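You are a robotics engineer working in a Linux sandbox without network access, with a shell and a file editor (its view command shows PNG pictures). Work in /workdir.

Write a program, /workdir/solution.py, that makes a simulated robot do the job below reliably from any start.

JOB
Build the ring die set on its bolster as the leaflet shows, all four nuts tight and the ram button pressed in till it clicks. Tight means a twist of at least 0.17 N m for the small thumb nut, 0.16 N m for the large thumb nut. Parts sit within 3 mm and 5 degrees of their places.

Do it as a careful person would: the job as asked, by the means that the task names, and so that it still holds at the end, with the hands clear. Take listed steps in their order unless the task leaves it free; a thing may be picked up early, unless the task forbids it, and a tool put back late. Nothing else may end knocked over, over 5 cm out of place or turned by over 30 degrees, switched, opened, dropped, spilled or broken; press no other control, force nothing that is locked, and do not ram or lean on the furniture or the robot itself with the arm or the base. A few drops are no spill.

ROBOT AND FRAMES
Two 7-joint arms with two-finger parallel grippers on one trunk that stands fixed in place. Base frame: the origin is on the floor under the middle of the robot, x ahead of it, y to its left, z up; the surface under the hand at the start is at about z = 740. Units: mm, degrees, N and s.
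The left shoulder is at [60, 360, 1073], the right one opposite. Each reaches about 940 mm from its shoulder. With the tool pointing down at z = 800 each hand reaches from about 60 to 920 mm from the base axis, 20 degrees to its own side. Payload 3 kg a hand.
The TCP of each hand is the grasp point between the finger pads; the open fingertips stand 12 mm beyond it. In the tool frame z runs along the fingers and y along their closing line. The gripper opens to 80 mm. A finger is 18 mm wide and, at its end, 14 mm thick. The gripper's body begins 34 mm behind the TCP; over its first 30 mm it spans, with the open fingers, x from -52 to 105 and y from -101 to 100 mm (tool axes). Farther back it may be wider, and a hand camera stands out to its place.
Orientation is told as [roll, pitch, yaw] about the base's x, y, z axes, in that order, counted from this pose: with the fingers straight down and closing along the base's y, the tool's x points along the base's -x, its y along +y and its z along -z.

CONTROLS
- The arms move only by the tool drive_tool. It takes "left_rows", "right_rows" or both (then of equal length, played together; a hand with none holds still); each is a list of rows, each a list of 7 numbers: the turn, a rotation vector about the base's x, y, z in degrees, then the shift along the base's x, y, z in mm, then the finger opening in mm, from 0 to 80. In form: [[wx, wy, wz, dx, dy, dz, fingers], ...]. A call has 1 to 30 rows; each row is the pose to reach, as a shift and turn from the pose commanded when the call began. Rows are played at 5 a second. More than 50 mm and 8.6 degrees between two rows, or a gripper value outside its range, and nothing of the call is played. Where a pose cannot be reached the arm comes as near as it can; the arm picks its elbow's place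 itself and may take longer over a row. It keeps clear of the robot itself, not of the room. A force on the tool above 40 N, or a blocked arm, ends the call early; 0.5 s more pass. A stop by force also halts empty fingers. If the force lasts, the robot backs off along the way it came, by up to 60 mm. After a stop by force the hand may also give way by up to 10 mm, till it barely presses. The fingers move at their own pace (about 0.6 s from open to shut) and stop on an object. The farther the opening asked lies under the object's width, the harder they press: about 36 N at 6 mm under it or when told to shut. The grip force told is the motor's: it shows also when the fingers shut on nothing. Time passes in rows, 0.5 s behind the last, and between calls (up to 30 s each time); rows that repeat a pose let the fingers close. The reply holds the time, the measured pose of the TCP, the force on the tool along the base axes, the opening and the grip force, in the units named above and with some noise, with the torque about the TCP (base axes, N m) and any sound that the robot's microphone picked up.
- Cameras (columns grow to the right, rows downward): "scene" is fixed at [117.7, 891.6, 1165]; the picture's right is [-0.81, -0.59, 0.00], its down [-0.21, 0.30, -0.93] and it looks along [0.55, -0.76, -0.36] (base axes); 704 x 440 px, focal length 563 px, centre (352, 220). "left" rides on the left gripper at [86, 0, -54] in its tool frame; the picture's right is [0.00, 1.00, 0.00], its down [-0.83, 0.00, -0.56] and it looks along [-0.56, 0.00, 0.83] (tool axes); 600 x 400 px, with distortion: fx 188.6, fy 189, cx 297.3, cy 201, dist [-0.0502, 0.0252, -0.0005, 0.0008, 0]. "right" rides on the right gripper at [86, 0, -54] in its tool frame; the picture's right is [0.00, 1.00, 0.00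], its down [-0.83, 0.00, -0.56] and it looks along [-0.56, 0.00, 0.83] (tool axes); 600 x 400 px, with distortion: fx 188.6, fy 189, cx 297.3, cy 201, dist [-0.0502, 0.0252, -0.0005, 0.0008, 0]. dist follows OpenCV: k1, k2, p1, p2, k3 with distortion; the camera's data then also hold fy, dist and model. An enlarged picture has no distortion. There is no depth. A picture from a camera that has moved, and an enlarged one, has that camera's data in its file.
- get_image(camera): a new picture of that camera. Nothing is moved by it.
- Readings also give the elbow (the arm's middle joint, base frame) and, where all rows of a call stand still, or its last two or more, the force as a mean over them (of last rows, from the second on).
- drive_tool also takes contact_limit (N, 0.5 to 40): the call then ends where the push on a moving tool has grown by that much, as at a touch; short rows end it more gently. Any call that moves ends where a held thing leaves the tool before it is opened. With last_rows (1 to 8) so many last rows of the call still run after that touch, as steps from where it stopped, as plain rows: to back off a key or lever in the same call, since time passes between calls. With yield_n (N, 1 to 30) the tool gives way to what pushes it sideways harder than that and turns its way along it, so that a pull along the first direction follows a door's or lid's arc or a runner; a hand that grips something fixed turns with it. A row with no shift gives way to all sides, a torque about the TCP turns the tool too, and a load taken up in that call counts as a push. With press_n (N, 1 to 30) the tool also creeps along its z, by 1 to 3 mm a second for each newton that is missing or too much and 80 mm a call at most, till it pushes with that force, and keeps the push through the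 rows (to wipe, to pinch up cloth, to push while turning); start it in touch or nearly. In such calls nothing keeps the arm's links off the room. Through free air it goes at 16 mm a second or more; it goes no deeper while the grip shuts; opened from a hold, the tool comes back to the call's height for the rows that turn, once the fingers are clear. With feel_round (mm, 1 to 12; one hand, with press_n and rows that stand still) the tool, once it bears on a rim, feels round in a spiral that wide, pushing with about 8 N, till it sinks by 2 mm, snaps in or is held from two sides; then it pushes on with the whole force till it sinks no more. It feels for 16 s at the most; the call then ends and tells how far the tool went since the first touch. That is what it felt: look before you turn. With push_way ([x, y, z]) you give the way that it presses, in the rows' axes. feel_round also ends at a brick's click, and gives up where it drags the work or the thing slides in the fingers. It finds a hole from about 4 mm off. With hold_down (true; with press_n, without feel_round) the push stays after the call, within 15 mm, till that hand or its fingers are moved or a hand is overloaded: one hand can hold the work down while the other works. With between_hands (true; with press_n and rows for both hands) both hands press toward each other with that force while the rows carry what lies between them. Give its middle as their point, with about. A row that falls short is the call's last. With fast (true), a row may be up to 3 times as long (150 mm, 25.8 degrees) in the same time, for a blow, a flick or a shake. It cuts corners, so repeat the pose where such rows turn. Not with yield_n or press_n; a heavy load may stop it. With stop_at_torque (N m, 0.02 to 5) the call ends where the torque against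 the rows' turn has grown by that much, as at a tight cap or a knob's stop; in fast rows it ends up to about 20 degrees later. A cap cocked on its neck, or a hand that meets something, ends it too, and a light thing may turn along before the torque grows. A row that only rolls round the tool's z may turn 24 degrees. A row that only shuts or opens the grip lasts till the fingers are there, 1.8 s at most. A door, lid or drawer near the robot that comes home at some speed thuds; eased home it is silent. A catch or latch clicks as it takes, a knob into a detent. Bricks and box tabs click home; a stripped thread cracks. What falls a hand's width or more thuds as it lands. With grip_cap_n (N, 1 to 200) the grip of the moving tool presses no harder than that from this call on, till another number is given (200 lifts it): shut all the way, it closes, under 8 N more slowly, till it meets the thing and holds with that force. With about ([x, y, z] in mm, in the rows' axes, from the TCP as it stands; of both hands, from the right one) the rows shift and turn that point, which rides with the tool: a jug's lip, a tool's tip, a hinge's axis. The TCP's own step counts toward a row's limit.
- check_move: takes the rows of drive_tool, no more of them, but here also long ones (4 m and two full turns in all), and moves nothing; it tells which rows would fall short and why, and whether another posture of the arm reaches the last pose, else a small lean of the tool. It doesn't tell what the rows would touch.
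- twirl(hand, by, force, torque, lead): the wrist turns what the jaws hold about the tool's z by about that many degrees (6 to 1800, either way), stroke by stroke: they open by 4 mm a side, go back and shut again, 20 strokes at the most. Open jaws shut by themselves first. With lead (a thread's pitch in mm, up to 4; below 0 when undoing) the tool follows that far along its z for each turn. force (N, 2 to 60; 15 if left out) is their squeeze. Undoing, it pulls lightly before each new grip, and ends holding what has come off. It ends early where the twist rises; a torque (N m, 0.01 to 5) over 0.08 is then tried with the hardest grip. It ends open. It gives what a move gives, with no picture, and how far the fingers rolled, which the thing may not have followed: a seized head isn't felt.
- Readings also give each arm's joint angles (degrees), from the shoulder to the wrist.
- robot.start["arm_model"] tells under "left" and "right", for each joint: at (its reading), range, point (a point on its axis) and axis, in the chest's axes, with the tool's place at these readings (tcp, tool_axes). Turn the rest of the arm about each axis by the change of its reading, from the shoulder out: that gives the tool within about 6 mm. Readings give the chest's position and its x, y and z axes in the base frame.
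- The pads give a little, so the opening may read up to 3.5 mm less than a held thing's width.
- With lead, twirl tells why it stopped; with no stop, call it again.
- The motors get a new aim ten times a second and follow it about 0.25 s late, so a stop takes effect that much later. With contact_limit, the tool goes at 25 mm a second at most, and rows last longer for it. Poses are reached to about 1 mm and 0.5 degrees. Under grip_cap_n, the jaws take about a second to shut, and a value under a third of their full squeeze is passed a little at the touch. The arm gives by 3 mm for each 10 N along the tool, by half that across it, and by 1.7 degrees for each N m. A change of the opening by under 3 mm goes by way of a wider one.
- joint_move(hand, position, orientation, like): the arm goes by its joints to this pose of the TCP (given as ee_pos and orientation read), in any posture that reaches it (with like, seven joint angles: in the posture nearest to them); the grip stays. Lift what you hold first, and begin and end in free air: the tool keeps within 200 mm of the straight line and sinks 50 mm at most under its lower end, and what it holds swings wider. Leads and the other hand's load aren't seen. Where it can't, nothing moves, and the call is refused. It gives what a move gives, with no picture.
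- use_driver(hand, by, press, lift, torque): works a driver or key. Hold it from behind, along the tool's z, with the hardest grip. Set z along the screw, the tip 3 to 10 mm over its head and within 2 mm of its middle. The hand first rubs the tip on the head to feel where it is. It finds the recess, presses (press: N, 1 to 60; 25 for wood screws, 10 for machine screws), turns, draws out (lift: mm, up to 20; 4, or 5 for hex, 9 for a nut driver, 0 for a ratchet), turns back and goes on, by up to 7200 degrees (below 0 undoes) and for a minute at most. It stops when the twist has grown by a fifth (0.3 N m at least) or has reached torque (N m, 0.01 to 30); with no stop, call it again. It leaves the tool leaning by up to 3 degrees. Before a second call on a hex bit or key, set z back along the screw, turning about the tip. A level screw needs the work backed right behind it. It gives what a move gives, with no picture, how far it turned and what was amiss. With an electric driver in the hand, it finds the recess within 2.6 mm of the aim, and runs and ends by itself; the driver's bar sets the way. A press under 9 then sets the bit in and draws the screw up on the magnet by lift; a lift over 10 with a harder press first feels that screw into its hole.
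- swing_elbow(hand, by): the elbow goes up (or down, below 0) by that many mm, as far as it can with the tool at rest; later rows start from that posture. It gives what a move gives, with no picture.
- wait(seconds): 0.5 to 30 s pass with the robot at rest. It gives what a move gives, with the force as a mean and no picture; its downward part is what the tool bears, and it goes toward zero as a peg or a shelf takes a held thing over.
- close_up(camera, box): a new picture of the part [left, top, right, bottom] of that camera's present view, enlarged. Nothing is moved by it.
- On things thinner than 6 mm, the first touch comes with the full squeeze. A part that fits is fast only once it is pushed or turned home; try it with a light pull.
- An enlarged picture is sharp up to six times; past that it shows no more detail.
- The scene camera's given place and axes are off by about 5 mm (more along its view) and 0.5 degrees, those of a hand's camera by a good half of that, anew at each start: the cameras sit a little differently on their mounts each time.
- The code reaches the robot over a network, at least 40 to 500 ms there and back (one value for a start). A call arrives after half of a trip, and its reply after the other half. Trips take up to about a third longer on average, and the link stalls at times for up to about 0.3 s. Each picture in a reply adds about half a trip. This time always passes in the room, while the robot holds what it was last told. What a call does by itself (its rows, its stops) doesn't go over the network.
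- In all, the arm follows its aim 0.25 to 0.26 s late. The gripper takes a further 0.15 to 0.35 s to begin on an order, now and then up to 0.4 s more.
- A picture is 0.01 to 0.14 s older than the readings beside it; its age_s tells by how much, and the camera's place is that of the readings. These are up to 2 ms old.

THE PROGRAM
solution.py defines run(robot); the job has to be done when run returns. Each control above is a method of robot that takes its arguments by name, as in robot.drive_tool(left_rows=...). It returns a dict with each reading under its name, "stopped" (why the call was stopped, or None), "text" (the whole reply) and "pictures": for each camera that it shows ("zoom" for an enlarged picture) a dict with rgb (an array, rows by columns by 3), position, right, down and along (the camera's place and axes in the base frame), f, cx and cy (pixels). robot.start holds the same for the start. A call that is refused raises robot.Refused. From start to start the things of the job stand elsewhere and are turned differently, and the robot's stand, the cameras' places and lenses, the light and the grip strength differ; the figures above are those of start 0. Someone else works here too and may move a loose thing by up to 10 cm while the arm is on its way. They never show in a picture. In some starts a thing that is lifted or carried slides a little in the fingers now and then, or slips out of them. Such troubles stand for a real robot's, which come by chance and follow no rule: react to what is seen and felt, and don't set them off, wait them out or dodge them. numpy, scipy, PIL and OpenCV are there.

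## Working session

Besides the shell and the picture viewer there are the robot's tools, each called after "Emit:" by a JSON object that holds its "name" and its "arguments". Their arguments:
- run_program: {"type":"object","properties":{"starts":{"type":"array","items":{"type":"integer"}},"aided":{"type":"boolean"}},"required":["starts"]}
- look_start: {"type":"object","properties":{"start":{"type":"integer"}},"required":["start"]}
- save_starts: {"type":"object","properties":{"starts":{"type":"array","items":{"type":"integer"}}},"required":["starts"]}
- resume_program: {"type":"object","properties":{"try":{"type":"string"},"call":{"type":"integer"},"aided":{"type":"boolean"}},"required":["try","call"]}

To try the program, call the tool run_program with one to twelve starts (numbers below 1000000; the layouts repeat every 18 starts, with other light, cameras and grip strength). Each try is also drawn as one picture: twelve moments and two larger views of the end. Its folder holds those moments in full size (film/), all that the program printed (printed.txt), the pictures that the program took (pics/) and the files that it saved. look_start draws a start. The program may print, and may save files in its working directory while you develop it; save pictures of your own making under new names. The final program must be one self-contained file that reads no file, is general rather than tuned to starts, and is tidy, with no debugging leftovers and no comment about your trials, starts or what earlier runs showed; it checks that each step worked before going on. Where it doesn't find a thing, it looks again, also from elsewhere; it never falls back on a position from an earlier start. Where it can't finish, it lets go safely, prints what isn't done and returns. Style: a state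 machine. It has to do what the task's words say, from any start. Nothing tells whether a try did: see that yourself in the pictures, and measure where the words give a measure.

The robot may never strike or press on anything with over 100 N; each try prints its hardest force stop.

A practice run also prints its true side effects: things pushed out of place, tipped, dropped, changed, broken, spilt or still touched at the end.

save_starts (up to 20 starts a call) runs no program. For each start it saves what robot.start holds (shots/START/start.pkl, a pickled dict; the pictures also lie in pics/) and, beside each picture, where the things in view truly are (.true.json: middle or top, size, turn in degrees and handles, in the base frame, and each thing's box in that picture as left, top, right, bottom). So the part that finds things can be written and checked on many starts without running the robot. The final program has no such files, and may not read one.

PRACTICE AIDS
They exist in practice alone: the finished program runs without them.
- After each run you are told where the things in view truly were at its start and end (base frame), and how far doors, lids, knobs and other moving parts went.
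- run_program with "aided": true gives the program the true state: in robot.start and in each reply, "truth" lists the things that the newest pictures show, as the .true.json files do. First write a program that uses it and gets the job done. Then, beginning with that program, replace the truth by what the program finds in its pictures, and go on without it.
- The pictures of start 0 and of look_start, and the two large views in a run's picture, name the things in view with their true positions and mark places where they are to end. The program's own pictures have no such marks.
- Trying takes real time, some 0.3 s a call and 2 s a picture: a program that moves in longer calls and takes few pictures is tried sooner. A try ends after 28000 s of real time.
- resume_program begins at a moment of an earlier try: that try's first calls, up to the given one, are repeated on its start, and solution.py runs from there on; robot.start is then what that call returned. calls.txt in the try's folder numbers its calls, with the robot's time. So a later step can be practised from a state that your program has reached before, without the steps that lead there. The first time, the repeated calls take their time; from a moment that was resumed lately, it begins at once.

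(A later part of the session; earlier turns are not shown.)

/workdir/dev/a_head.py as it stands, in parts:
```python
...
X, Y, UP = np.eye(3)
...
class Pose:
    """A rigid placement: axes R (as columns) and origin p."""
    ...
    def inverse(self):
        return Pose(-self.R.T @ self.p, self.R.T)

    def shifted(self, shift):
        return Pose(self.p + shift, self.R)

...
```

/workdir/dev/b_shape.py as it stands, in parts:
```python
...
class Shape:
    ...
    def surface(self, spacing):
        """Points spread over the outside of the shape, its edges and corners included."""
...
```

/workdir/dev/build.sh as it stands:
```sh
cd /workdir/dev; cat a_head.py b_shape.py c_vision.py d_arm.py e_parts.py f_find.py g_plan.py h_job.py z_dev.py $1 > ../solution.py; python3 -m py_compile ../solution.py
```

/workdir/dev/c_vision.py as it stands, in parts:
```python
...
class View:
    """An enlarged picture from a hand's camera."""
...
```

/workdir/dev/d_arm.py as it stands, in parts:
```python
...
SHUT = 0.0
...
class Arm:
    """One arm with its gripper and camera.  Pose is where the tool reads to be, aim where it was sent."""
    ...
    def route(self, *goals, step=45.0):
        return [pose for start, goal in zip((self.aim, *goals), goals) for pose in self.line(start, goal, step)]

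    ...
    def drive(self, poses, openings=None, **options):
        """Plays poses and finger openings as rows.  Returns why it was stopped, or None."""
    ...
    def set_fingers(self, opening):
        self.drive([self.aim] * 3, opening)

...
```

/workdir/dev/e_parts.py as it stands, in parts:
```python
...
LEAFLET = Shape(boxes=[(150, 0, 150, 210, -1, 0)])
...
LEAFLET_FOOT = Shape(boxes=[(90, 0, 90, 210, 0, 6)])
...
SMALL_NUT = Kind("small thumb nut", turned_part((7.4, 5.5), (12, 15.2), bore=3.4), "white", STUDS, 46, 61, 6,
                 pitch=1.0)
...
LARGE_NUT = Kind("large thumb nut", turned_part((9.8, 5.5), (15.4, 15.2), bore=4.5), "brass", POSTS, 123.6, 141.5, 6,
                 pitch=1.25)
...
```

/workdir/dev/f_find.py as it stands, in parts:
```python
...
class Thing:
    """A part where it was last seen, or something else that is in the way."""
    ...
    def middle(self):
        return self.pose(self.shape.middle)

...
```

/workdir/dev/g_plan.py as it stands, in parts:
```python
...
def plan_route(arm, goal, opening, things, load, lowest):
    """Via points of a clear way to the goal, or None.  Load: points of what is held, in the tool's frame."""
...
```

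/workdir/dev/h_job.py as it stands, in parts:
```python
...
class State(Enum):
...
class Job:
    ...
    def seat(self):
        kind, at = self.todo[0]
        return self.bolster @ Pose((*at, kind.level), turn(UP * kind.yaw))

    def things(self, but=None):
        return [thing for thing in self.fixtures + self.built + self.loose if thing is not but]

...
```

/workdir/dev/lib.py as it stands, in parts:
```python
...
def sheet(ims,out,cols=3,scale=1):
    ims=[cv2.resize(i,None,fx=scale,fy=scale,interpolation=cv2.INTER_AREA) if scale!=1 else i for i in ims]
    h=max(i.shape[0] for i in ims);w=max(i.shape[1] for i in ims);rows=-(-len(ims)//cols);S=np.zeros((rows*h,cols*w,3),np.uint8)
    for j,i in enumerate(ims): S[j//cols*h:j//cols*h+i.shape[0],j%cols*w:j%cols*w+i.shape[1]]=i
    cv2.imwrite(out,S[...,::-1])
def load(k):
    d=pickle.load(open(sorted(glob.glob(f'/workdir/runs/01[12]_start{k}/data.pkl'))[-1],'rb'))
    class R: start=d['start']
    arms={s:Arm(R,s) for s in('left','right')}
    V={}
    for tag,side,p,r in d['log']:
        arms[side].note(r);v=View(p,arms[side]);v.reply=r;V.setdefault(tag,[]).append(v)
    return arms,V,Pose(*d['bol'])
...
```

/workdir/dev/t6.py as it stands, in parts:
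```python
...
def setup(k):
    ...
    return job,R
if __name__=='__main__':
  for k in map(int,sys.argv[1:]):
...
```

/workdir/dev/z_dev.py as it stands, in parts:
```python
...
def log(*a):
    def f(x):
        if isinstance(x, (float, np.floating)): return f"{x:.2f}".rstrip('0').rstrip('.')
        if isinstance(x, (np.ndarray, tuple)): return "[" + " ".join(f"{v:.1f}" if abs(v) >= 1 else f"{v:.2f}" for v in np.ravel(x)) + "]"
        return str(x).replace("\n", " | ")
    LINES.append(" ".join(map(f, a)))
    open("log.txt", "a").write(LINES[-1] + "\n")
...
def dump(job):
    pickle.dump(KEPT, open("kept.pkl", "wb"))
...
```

```bash
cd /workdir/runs; grep -h -E "SLIP|SLID" 01[3-9]*/log.txt; for d in 019*; do echo $d; grep -A4 -E "^SLIP" $d/log.txt | cut -c1-220; done
```

```text
SLID [-0.13 -0.04 2.7] 0.62
SLIP guide bush [397.0 75.5 891.9] 151.9
SLIP upper punch [757.4 -222.1 852.0] 112
SLID [-0.02 -0.47 0.79] 0.06
SLID [0.26 0.04 1.2] -0.46
SLID [0.16 0.01 0.81] -0.24
TROUBLE State.SLIDE the core rod cannot be gripped where it is
SLID [0.03 0.02 2.2] -3.05
SLIP die spring [521.2 -58.9 808.8] 68.8
SLID [0.21 0.06 3.0] 0.9
SLID [-0.22 -0.12 1.1] 0.43
SLIP pressure pad [575.1 480.7 785.4] 45.4
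TROUBLE State.SLIDE the lower punch cannot be gripped where it is
019_start180
019_start181
019_start183
SLIP guide bush [397.0 75.5 891.9] 151.9
SEARCH [397.0 75.5] 65 2 ['guide bush'] guide bush [399.5 109.1 746.3] 0 0.73
== guide bush [399.5 109.1] tilt 0 t 1245.2
hover right direct True cost 0.03 yaw 37.5 lean 0 score 0.69 [-0.16 -0.27 -0.00] room [25.0 25.0]
gripped 21.5 22.5 F [-0.02 0.09 0.08] miss [-0.40 0.19 -1.5]
--
SLIP upper punch [757.4 -222.1 852.0] 112
SEARCH [757.4 -222.1] 65 2 ['upper punch'] upper punch [797.4 -153.7 753.6] 81 0.72
== upper punch [793.2 -188.3] tilt 81 t 1791.5
hover right direct False cost 41.89 yaw 173.03 lean 10 score 0.81 [-0.19 -0.31 -0.00] room [11.3 17.7]
gripped 50.2 52.58 F [0.00 -0.03 0.03] miss [-0.82 -0.39 0.52]
019_start185
019_start186
019_start191
019_start193
SLIP die spring [521.2 -58.9 808.8] 68.8
SEARCH [521.2 -58.9] 65 2 ['die spring'] die spring [485.1 -61.0 754.0] 90 0.5
== die spring [464.1 -62.1] tilt 90 t 1223.9
unconfirmed left [463.6 -62.1 755.9] yaw 3.07 lean [1.1 -20.0 0.00] 5 left hand would fall short: row 4, 5 (row 4: the arm would meet the other arm; short by 103.0 mm and 4.0 degrees; no clear posture reaches the last po
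hover right direct False cost 8.43 yaw 183.07 lean 20 score 0.76 [-1.1 -0.36 -0.00] room [25.0 22.4]
019_start197
SLIP pressure pad [575.1 480.7 785.4] 45.4
SEARCH [575.1 480.7] 65 2 ['pressure pad'] pressure pad [568.7 476.9 745.0] 0 0.89
== pressure pad [568.7 476.9] tilt 0 t 292.5
hover left direct True cost 0.02 yaw 82.5 lean 0 score 0.88 [0.17 -0.03 -0.00] room [25.0 25.0]
gripped 33.1 33.55 F [0.08 0.08 0.05] miss [-0.14 -0.22 -0.20]
```

```bash
cd /workdir/dev; cat > /tmp/a.py <<'E'
from t6 import *
def case(f):
    k,n,p,R_=pickle.load(open(f,'rb'));job,R=setup(k)
    for _ in range(n):
        part=next(t for t in job.loose if t.kind is job.kind);job.loose.remove(part);job.built.append(Thing(job.kind.shape,job.seat,job.kind));del job.todo[0]
    kind=job.kind;job.loose.remove(next(t for t in job.loose if t.kind is kind))
    part=Thing(kind.shape,Pose(p,R_),kind);job.loose.append(part);job.part=part
    return job,R,k,n
if __name__=='__main__':
  ims=[]
  for f in sorted(glob.glob('/tmp/fail_*.pkl')):
    job,R,k,n=case(f);part=job.part
    im=np.full((300,300,3),255,np.uint8)
    for t in sorted(job.things(),key=lambda t:t is part):
        P=t.pose(t.shape.surface(2 if t.shape is not LEAFLET and t.shape is not LEAFLET_FOOT else 8));P=P[np.argsort(P[:,2])]
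        for q in P:
            u=(int(150-(q[1]-job.bolster.p[1])*.8),int(150-(q[0]-job.bolster.p[0])*.8));h=int(np.clip((q[2]-740)*1.5,0,220))
            cv2.circle(im,u,1,(255,0,0) if t is part else (220-h,220-h,230),-1)
    cv2.putText(im,f"{f[10:-4]} L{k} {part.kind.name[:12]} t{part.pose.tilt:.0f} z{part.middle[2]-740:.0f}",(2,12),0,.42,(0,0,0),1,cv2.LINE_AA)
    ims.append(im)
  sheet(ims,'/workdir/pics/m.png',6)
E
cp /tmp/a.py t8.py; ./r t8.py
```

```text
(no output)
```

View /workdir/pics/m.png

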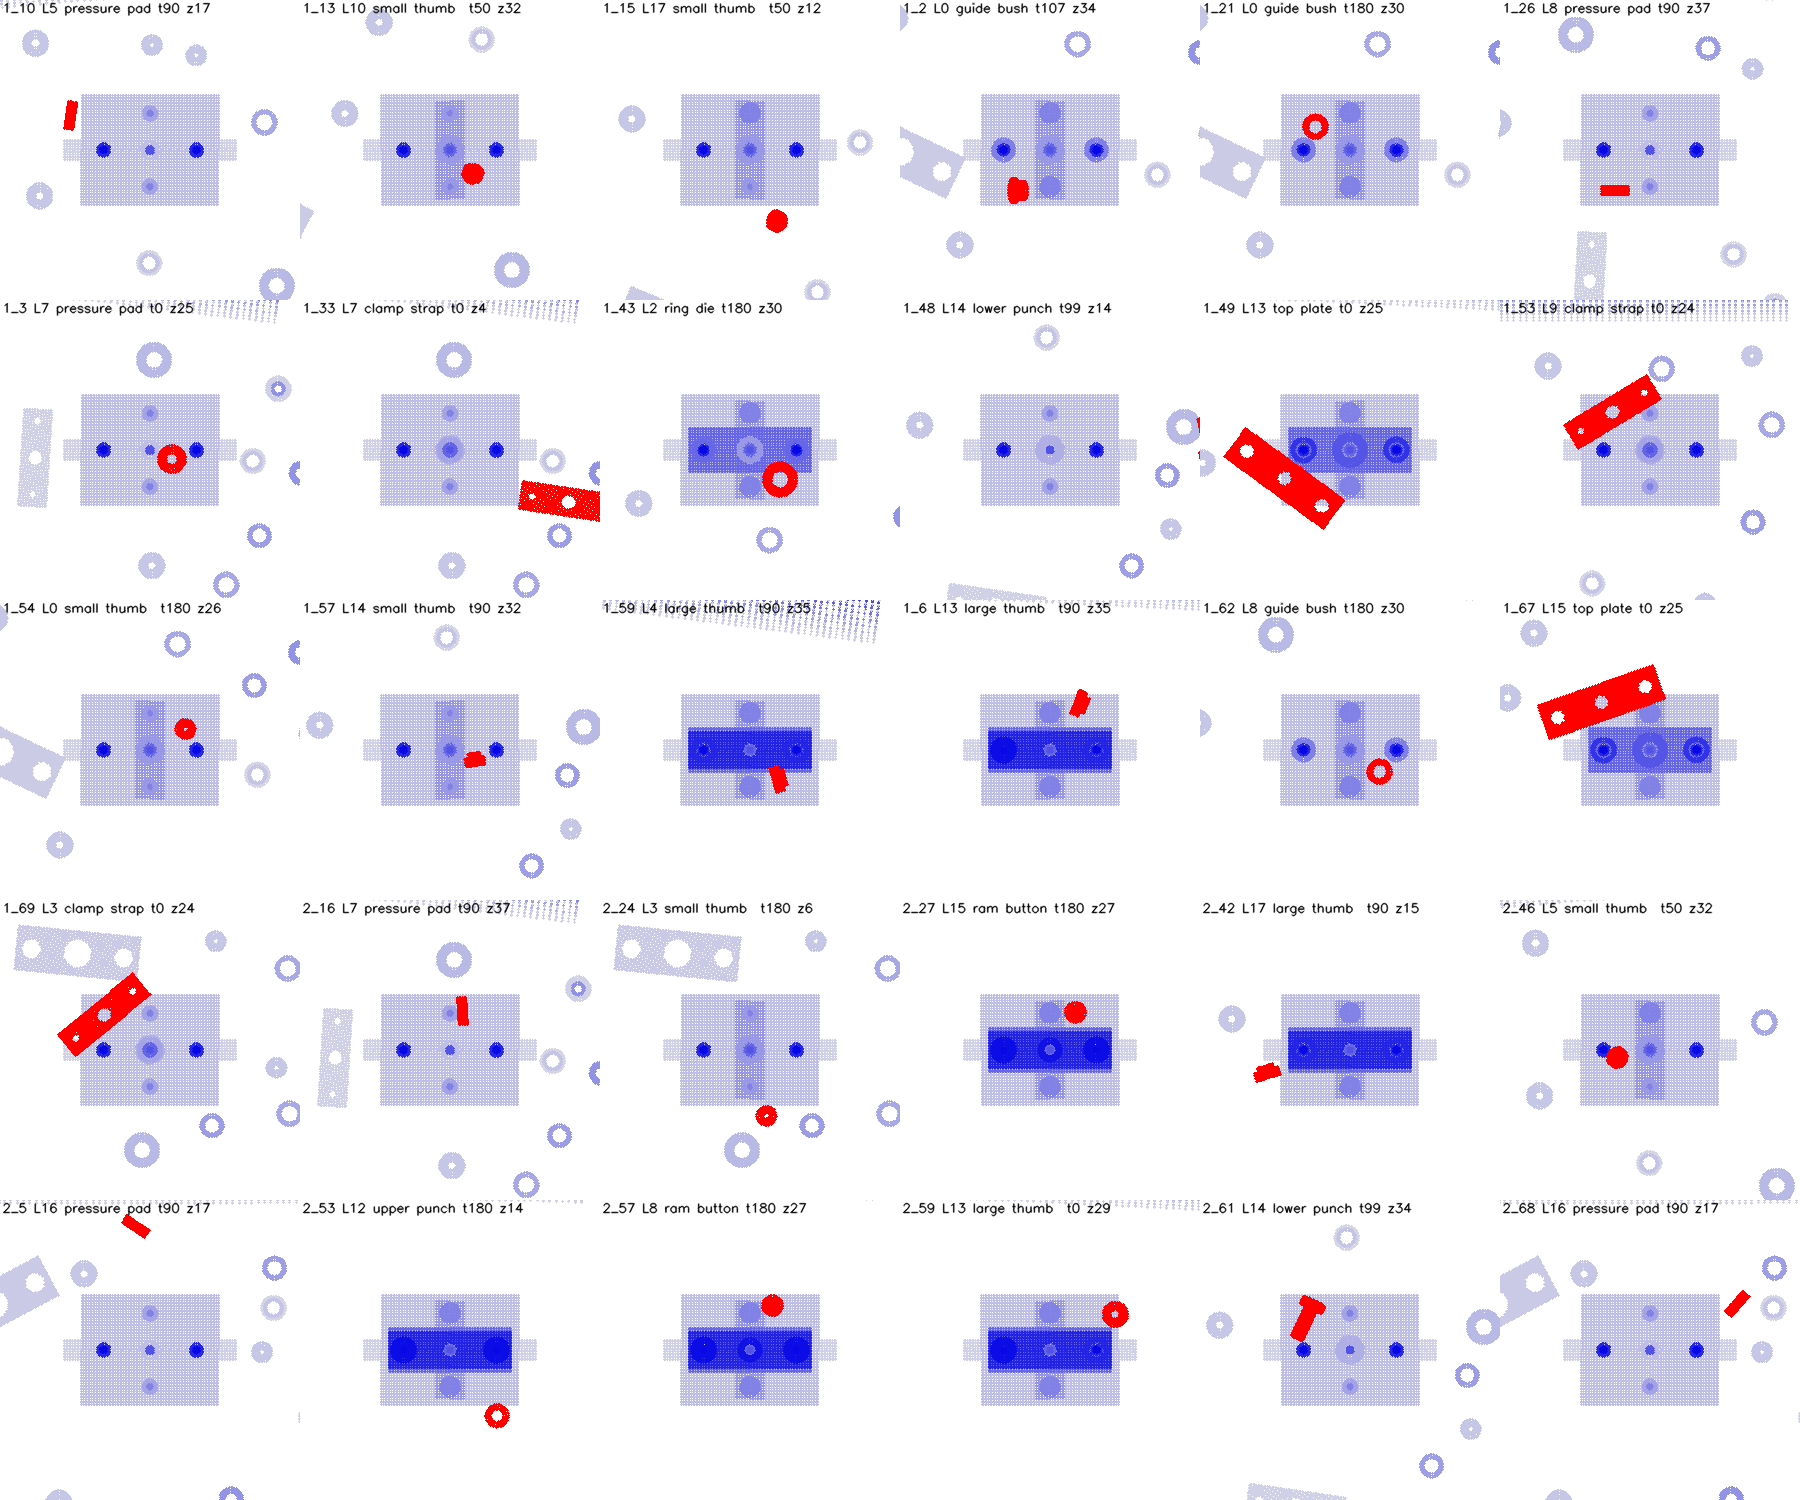

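```bash
cd /workdir/runs; for d in 019*183 019*193 019*197; do echo $d; grep -m1 ^bolster $d/log.txt; grep -B7 -E "^SLIP" $d/log.txt | grep -E "^(==|SLIP|spot|carried)" | cut -c1-160; done; cat /workdir/dev/x_collect.py | head -5; sed -n 1,12p 019_start183/calls.txt
```

```text
019_start183
bolster [615.1 84.9 740.0] leaflet [818.6 102.2 746.3] 0.99 found 20 0.58
== guide bush [397.2 75.6] tilt 0 t 1218.5
SLIP guide bush [397.0 75.5 891.9] 151.9
== upper punch [790.8 -192.5] tilt 0 t 1758.2
spot [616.0 -351.4 790.0] yaw 0 lean 0 tilt 0.1 cost 0
SLIP upper punch [757.4 -222.1 852.0] 112
019_start193
bolster [715.1 134.6 740.0] leaflet [899.9 134.2 746.3] 0.96 found 20 0.47
== die spring [861.0 -159.2] tilt 0 t 1186.3
spot [520.9 -58.8 783.6] yaw 0 lean 15 tilt 0.1 cost 0
SLIP die spring [521.2 -58.9 808.8] 68.8
019_start197
bolster [665.1 34.9 740.0] leaflet [873.4 52.1 746.3] 0.95 found 20 0.58
spot [575.4 479.9 755.8] yaw -30 lean 5 tilt 0.2 cost 0.07
SLIP pressure pad [575.1 480.7 785.4] 45.4
import pickle
def mk():
    cyl=[];box=[(0,0,68,85,0,20)]
    for s in(1,-1):
        cyl+=[(0,s*58,8,20,121),(0,s*58,3.85,121,141.5),(s*46,0,8.8,20,38),(s*46,0,2.8,38,61)];box.append((0,s*96,12,11,0,8))
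1 2.8 s drive_tool
2 5.7 s drive_tool
3 6.0 s close_up
4 8.7 s drive_tool
5 9.0 s close_up
6 11.7 s drive_tool
7 12.0 s close_up
8 14.4 s drive_tool
9 14.7 s close_up
10 17.4 s drive_tool
11 17.7 s close_up
12 20.4 s drive_tool
```

```bash
cd /workdir/runs; for d in 019*183 019*193 019*197; do echo $d; grep -B6 -A1 -E "^SLIP" $d/log.txt | cut -c1-170; done; ls 019_start183; awk '$2>1218 && $2<1246' 019_start183/calls.txt | tr '\n' ';'; echo;  awk '$2>1758 && $2<1792' 019_start183/calls.txt | tr '\n' ';'
```

```text
019_start183
lowered None off [-0.23 -0.39 -0.40] level 67.8 F [0.00 0.60 -0.10]
placed 0.75 [-0.11 -0.15 -0.05] set()
== guide bush [397.2 75.6] tilt 0 t 1218.5
hover right direct True cost 0.02 yaw 157.5 lean 0 score 0.77 [0.21 0.45 -0.00] room [25.0 25.0]
gripped 22 22.5 F [0.12 0.10 0.06] miss [0.00 -0.45 0.00]
in hand 0.69 [-0.05 0.02 0.03]
SLIP guide bush [397.0 75.5 891.9] 151.9
SEARCH [397.0 75.5] 65 2 ['guide bush'] guide bush [399.5 109.1 746.3] 0 0.73
--
== upper punch [790.8 -192.5] tilt 0 t 1758.2
hover right direct True cost 1.98 yaw 0 lean 0 score 0.73 [0.17 0.00 -0.00] room [25.0 25.0]
gripped 27.1 27.92 F [-0.25 -0.01 0.16] miss [-1.2 -0.90 -1.0]
in hand 0.8 [0.04 0.07 0.48]
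spot [616.0 -351.4 790.0] yaw 0 lean 0 tilt 0.1 cost 0
KEYS {'stopped in row 9 (right hand)': 'the held thing left the tool; the commanded pose is now the measured one'}
SLIP upper punch [757.4 -222.1 852.0] 112
SEARCH [757.4 -222.1] 65 2 ['upper punch'] upper punch [797.4 -153.7 753.6] 81 0.72
019_start193
== die spring [861.0 -159.2] tilt 0 t 1186.3
hover right direct False cost 2.25 yaw 0 lean 15 score 0.81 [-0.07 0.25 -0.00] room [25.0 25.0]
gripped 26.7 27.92 F [-0.40 0.11 0.13] miss [0.23 0.22 -0.32]
in hand 0.73 [-0.23 -0.04 -0.45]
spot [520.9 -58.8 783.6] yaw 0 lean 15 tilt 0.1 cost 0
KEYS {'stopped in row 30 (right hand)': 'the held thing left the tool; the commanded pose is now the measured one'}
SLIP die spring [521.2 -58.9 808.8] 68.8
SEARCH [521.2 -58.9] 65 2 ['die spring'] die spring [485.1 -61.0 754.0] 90 0.5
019_start197
hover left direct False cost 3.99 yaw -37.5 lean 5 score 0.81 [-0.45 -0.10 -0.00] room [25.0 12.6]
gripped 32.8 33.55 F [0.20 0.22 -0.03] miss [-1.2 -0.03 0.46]
in hand 0.82 [-0.06 -0.09 -0.16]
spot [575.4 479.9 755.8] yaw -30 lean 5 tilt 0.2 cost 0.07
KEYS {'heard': 'thud', 'stopped in row 14 (left hand)': 'the held thing left the tool; the commanded pose is now the measured one'}
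SOUND heard: thud
SLIP pressure pad [575.1 480.7 785.4] 45.4
SEARCH [575.1 480.7] 65 2 ['pressure pad'] pressure pad [568.7 476.9 745.0] 0 0.89
calls.txt
film
film.png
kept.pkl
log.txt
pics
printed.txt
solution.py
404 1218.5 s drive_tool;405 1218.8 s close_up;406 1224.3 s drive_tool;407 1224.6 s close_up;408 1226.3 s drive_tool;409 1229.0 s drive_tool;410 1230.8 s drive_tool;411 1231.1 s close_up;412 1233.4 s drive_tool;413 1236.8 s drive_tool;414 1239.2 s drive_tool;415 1239.5 s close_up;416 1245.2 s drive_tool;417 1245.5 s close_up;
604 1758.2 s drive_tool;605 1758.5 s close_up;606 1764.6 s drive_tool;607 1768.7 s drive_tool;608 1769.0 s close_up;609 1770.6 s drive_tool;610 1773.3 s drive_tool;611 1775.2 s drive_tool;612 1775.5 s close_up;613 1777.8 s drive_tool;614 1782.3 s drive_tool;615 1784.8 s drive_tool;616 1785.2 s close_up;617 1791.5 s drive_tool;618 1791.8 s close_up;
```

```bash
cd /workdir/dev; python3 -c "
import json;d=json.load(open('../shots/0/pics/000_left.true.json'));print(d.keys());print(d['things'][0]);print([t['name'] for t in d['things']])"; cat ../runs/019_start185/printed.txt | tail -8 | cut -c1-400; ls ../runs
```

```text
dict_keys(['time_s', 'things'])
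{'name': 'core rod', 'centre': [774.0, 157.0, 779.0], 'size': [22.0, 21.0, 79.0], 'yaw': 131.0, 'tilt': 0, 'foot_top_z': [740.0, 819.0], 'box': [269, 215, 278, 240]}
['core rod', 'pressure pad', 'lower punch', 'clamp strap', 'die spring', 'guide bush', 'stop collar', 'die spring', 'guide bush', 'stop collar', 'die plate', 'ring die', 'top plate', 'upper punch', 'ram button', 'small thumb nut']
Cannot go on: the core rod cannot be gripped where it is
Not done: core rod, pressure pad, lower punch, clamp strap, small thumb nut, small thumb nut, die spring, die spring, guide bush, guide bush, die plate, ring die, stop collar, stop collar, top plate, large thumb nut, large thumb nut, upper punch, ram button.
002_start0
003_start0
004_start0
005_start0
006_start0
008_start0
008_start18
009_start0
010_start1
011_start0
011_start1
011_start10
011_start11
011_start2
011_start3
011_start4
011_start5
011_start6
011_start7
011_start8
011_start9
012_start11
012_start12
012_start13
012_start14
012_start15
012_start16
012_start17
013_start0
013_start1
013_start3
014_start1
015_start1
016_start1
017_start1
018_start11
018_start6
019_start180
019_start181
019_start183
019_start185
019_start186
019_start191
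019_start193
019_start197
020_start181
```

```bash
cd /workdir/dev; cat > x_drop.py <<'E'

# practice only: lets go of parts near the seat to try the recovery
RNG = np.random.default_rng(); FIRST = int(RNG.integers(0, 15)); DROPPED = set(); TRUTH = [[]]
_travel, _noted, _picture, _search = Job.travel, noted, Arm.picture, Job.search_state
def travel(self, arm, goal, opening=None):
    n = 19 - len(self.todo)
    if self.hold is not None and arm is self.arm and self.direct and n >= FIRST and n not in DROPPED and np.linalg.norm(((goal @ self.hold).p - self.seat.p)[:2]) < 2:
        DROPPED.add(n)
        goals = plan_route(arm, goal, arm.gap, self.things(), self.hold(self.kind.shape.skin), 62)
        if goals:
            poses = arm.route(*goals, step=18); want = 0 if RNG.random() < .25 else RNG.uniform(0, 110)
            d = [np.linalg.norm(((q @ self.hold).p - self.seat.p)[:2]) for q in poses]
            i = next(i for i, x in enumerate(d) if x <= want + 1)
            if want == 0: arm.drive(poses + [goal]); arm.drive([goal] * 3, arm.gap + 6)
            else:
                i = max(0, i - 3)
                if i > 20: arm.drive(poses[:i - 8]); poses = poses[i - 8:]; i = 8
                rest = poses[i:i + 5]
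                arm.drive(poses[:i] + rest, [SHUT] * i + [arm.gap + 6] * len(rest))
            log("DROP", self.kind.name, "want", want, "rel", self.bolster.inverse()((arm.pose @ self.hold).p))
            arm.set_fingers(SHUT)
            raise Slipped
    return _travel(self, arm, goal, opening)
def picture(self, box):
    reply = self.robot.close_up(camera=self.side, box=[int(round(v)) for v in box])
    t = reply.get("truth"); TRUTH[0] = t if isinstance(t, list) else (t or {}).get("things", [])
    job = JOB[0]
    if job.todo and 19 - len(job.todo) in DROPPED and job.hold is None:
        for t in TRUTH[0]:
            if t["name"] == job.kind.name and tuple(t["centre"]) not in TOLD:
                TOLD.add(tuple(t["centre"])); log("TRUE", t["name"], np.array(t["centre"]), "rel", job.bolster.inverse()(t["centre"]), "tilt", t.get("tilt"), "yaw", t.get("yaw"), t.get("foot_top_z"))
    return View(reply["pictures"]["zoom"], self)
TOLD, JOB = set(), [None]
def tighten_state(self):
    self.fastened = True; self.hold = None
    return State.RELEASE
Job.travel, Arm.picture, Job.tighten_state = travel, picture, tighten_state
for k in (SMALL_NUT, LARGE_NUT): k.true_level = k.level
_check = Job.check_state
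def check_state(self):
    if self.kind.pitch and self.fastened:
        self.built.append(Thing(self.kind.shape, self.seat.shifted(7 * UP), self.kind)); del self.todo[0]
        self.fastened, self.missed, self.tries, self.surveys = False, [], 0, 0
        return State.CHOOSE
    return _check(self)
Job.check_state = check_state
MOST_SURVEYS = 1
def run(robot):
    job = JOB[0] = Job(robot); log("FIRST", FIRST)
    try: job.run()
    finally: dump(job)
E
sh build.sh x_drop.py; grep -h -E "^(lowered|arc)" ../runs/019_start180/log.txt | sed -n 5,8p
```

```text
lowered stopped in row 9 (le off [0.49 0.10 6.1] level 52.1 F [-0.20 -0.40 0.50]
arc -192.8 -166.8 from 52.1
lowered stopped in row 6 (ri off [1.2 1.5 15.4] level 61.4 F [-0.60 -1.2 -0.40]
lowered stopped in row 3 (ri off [0.01 0.26 5.9] level 51.9 F [-0.30 -0.40 0.80]
```

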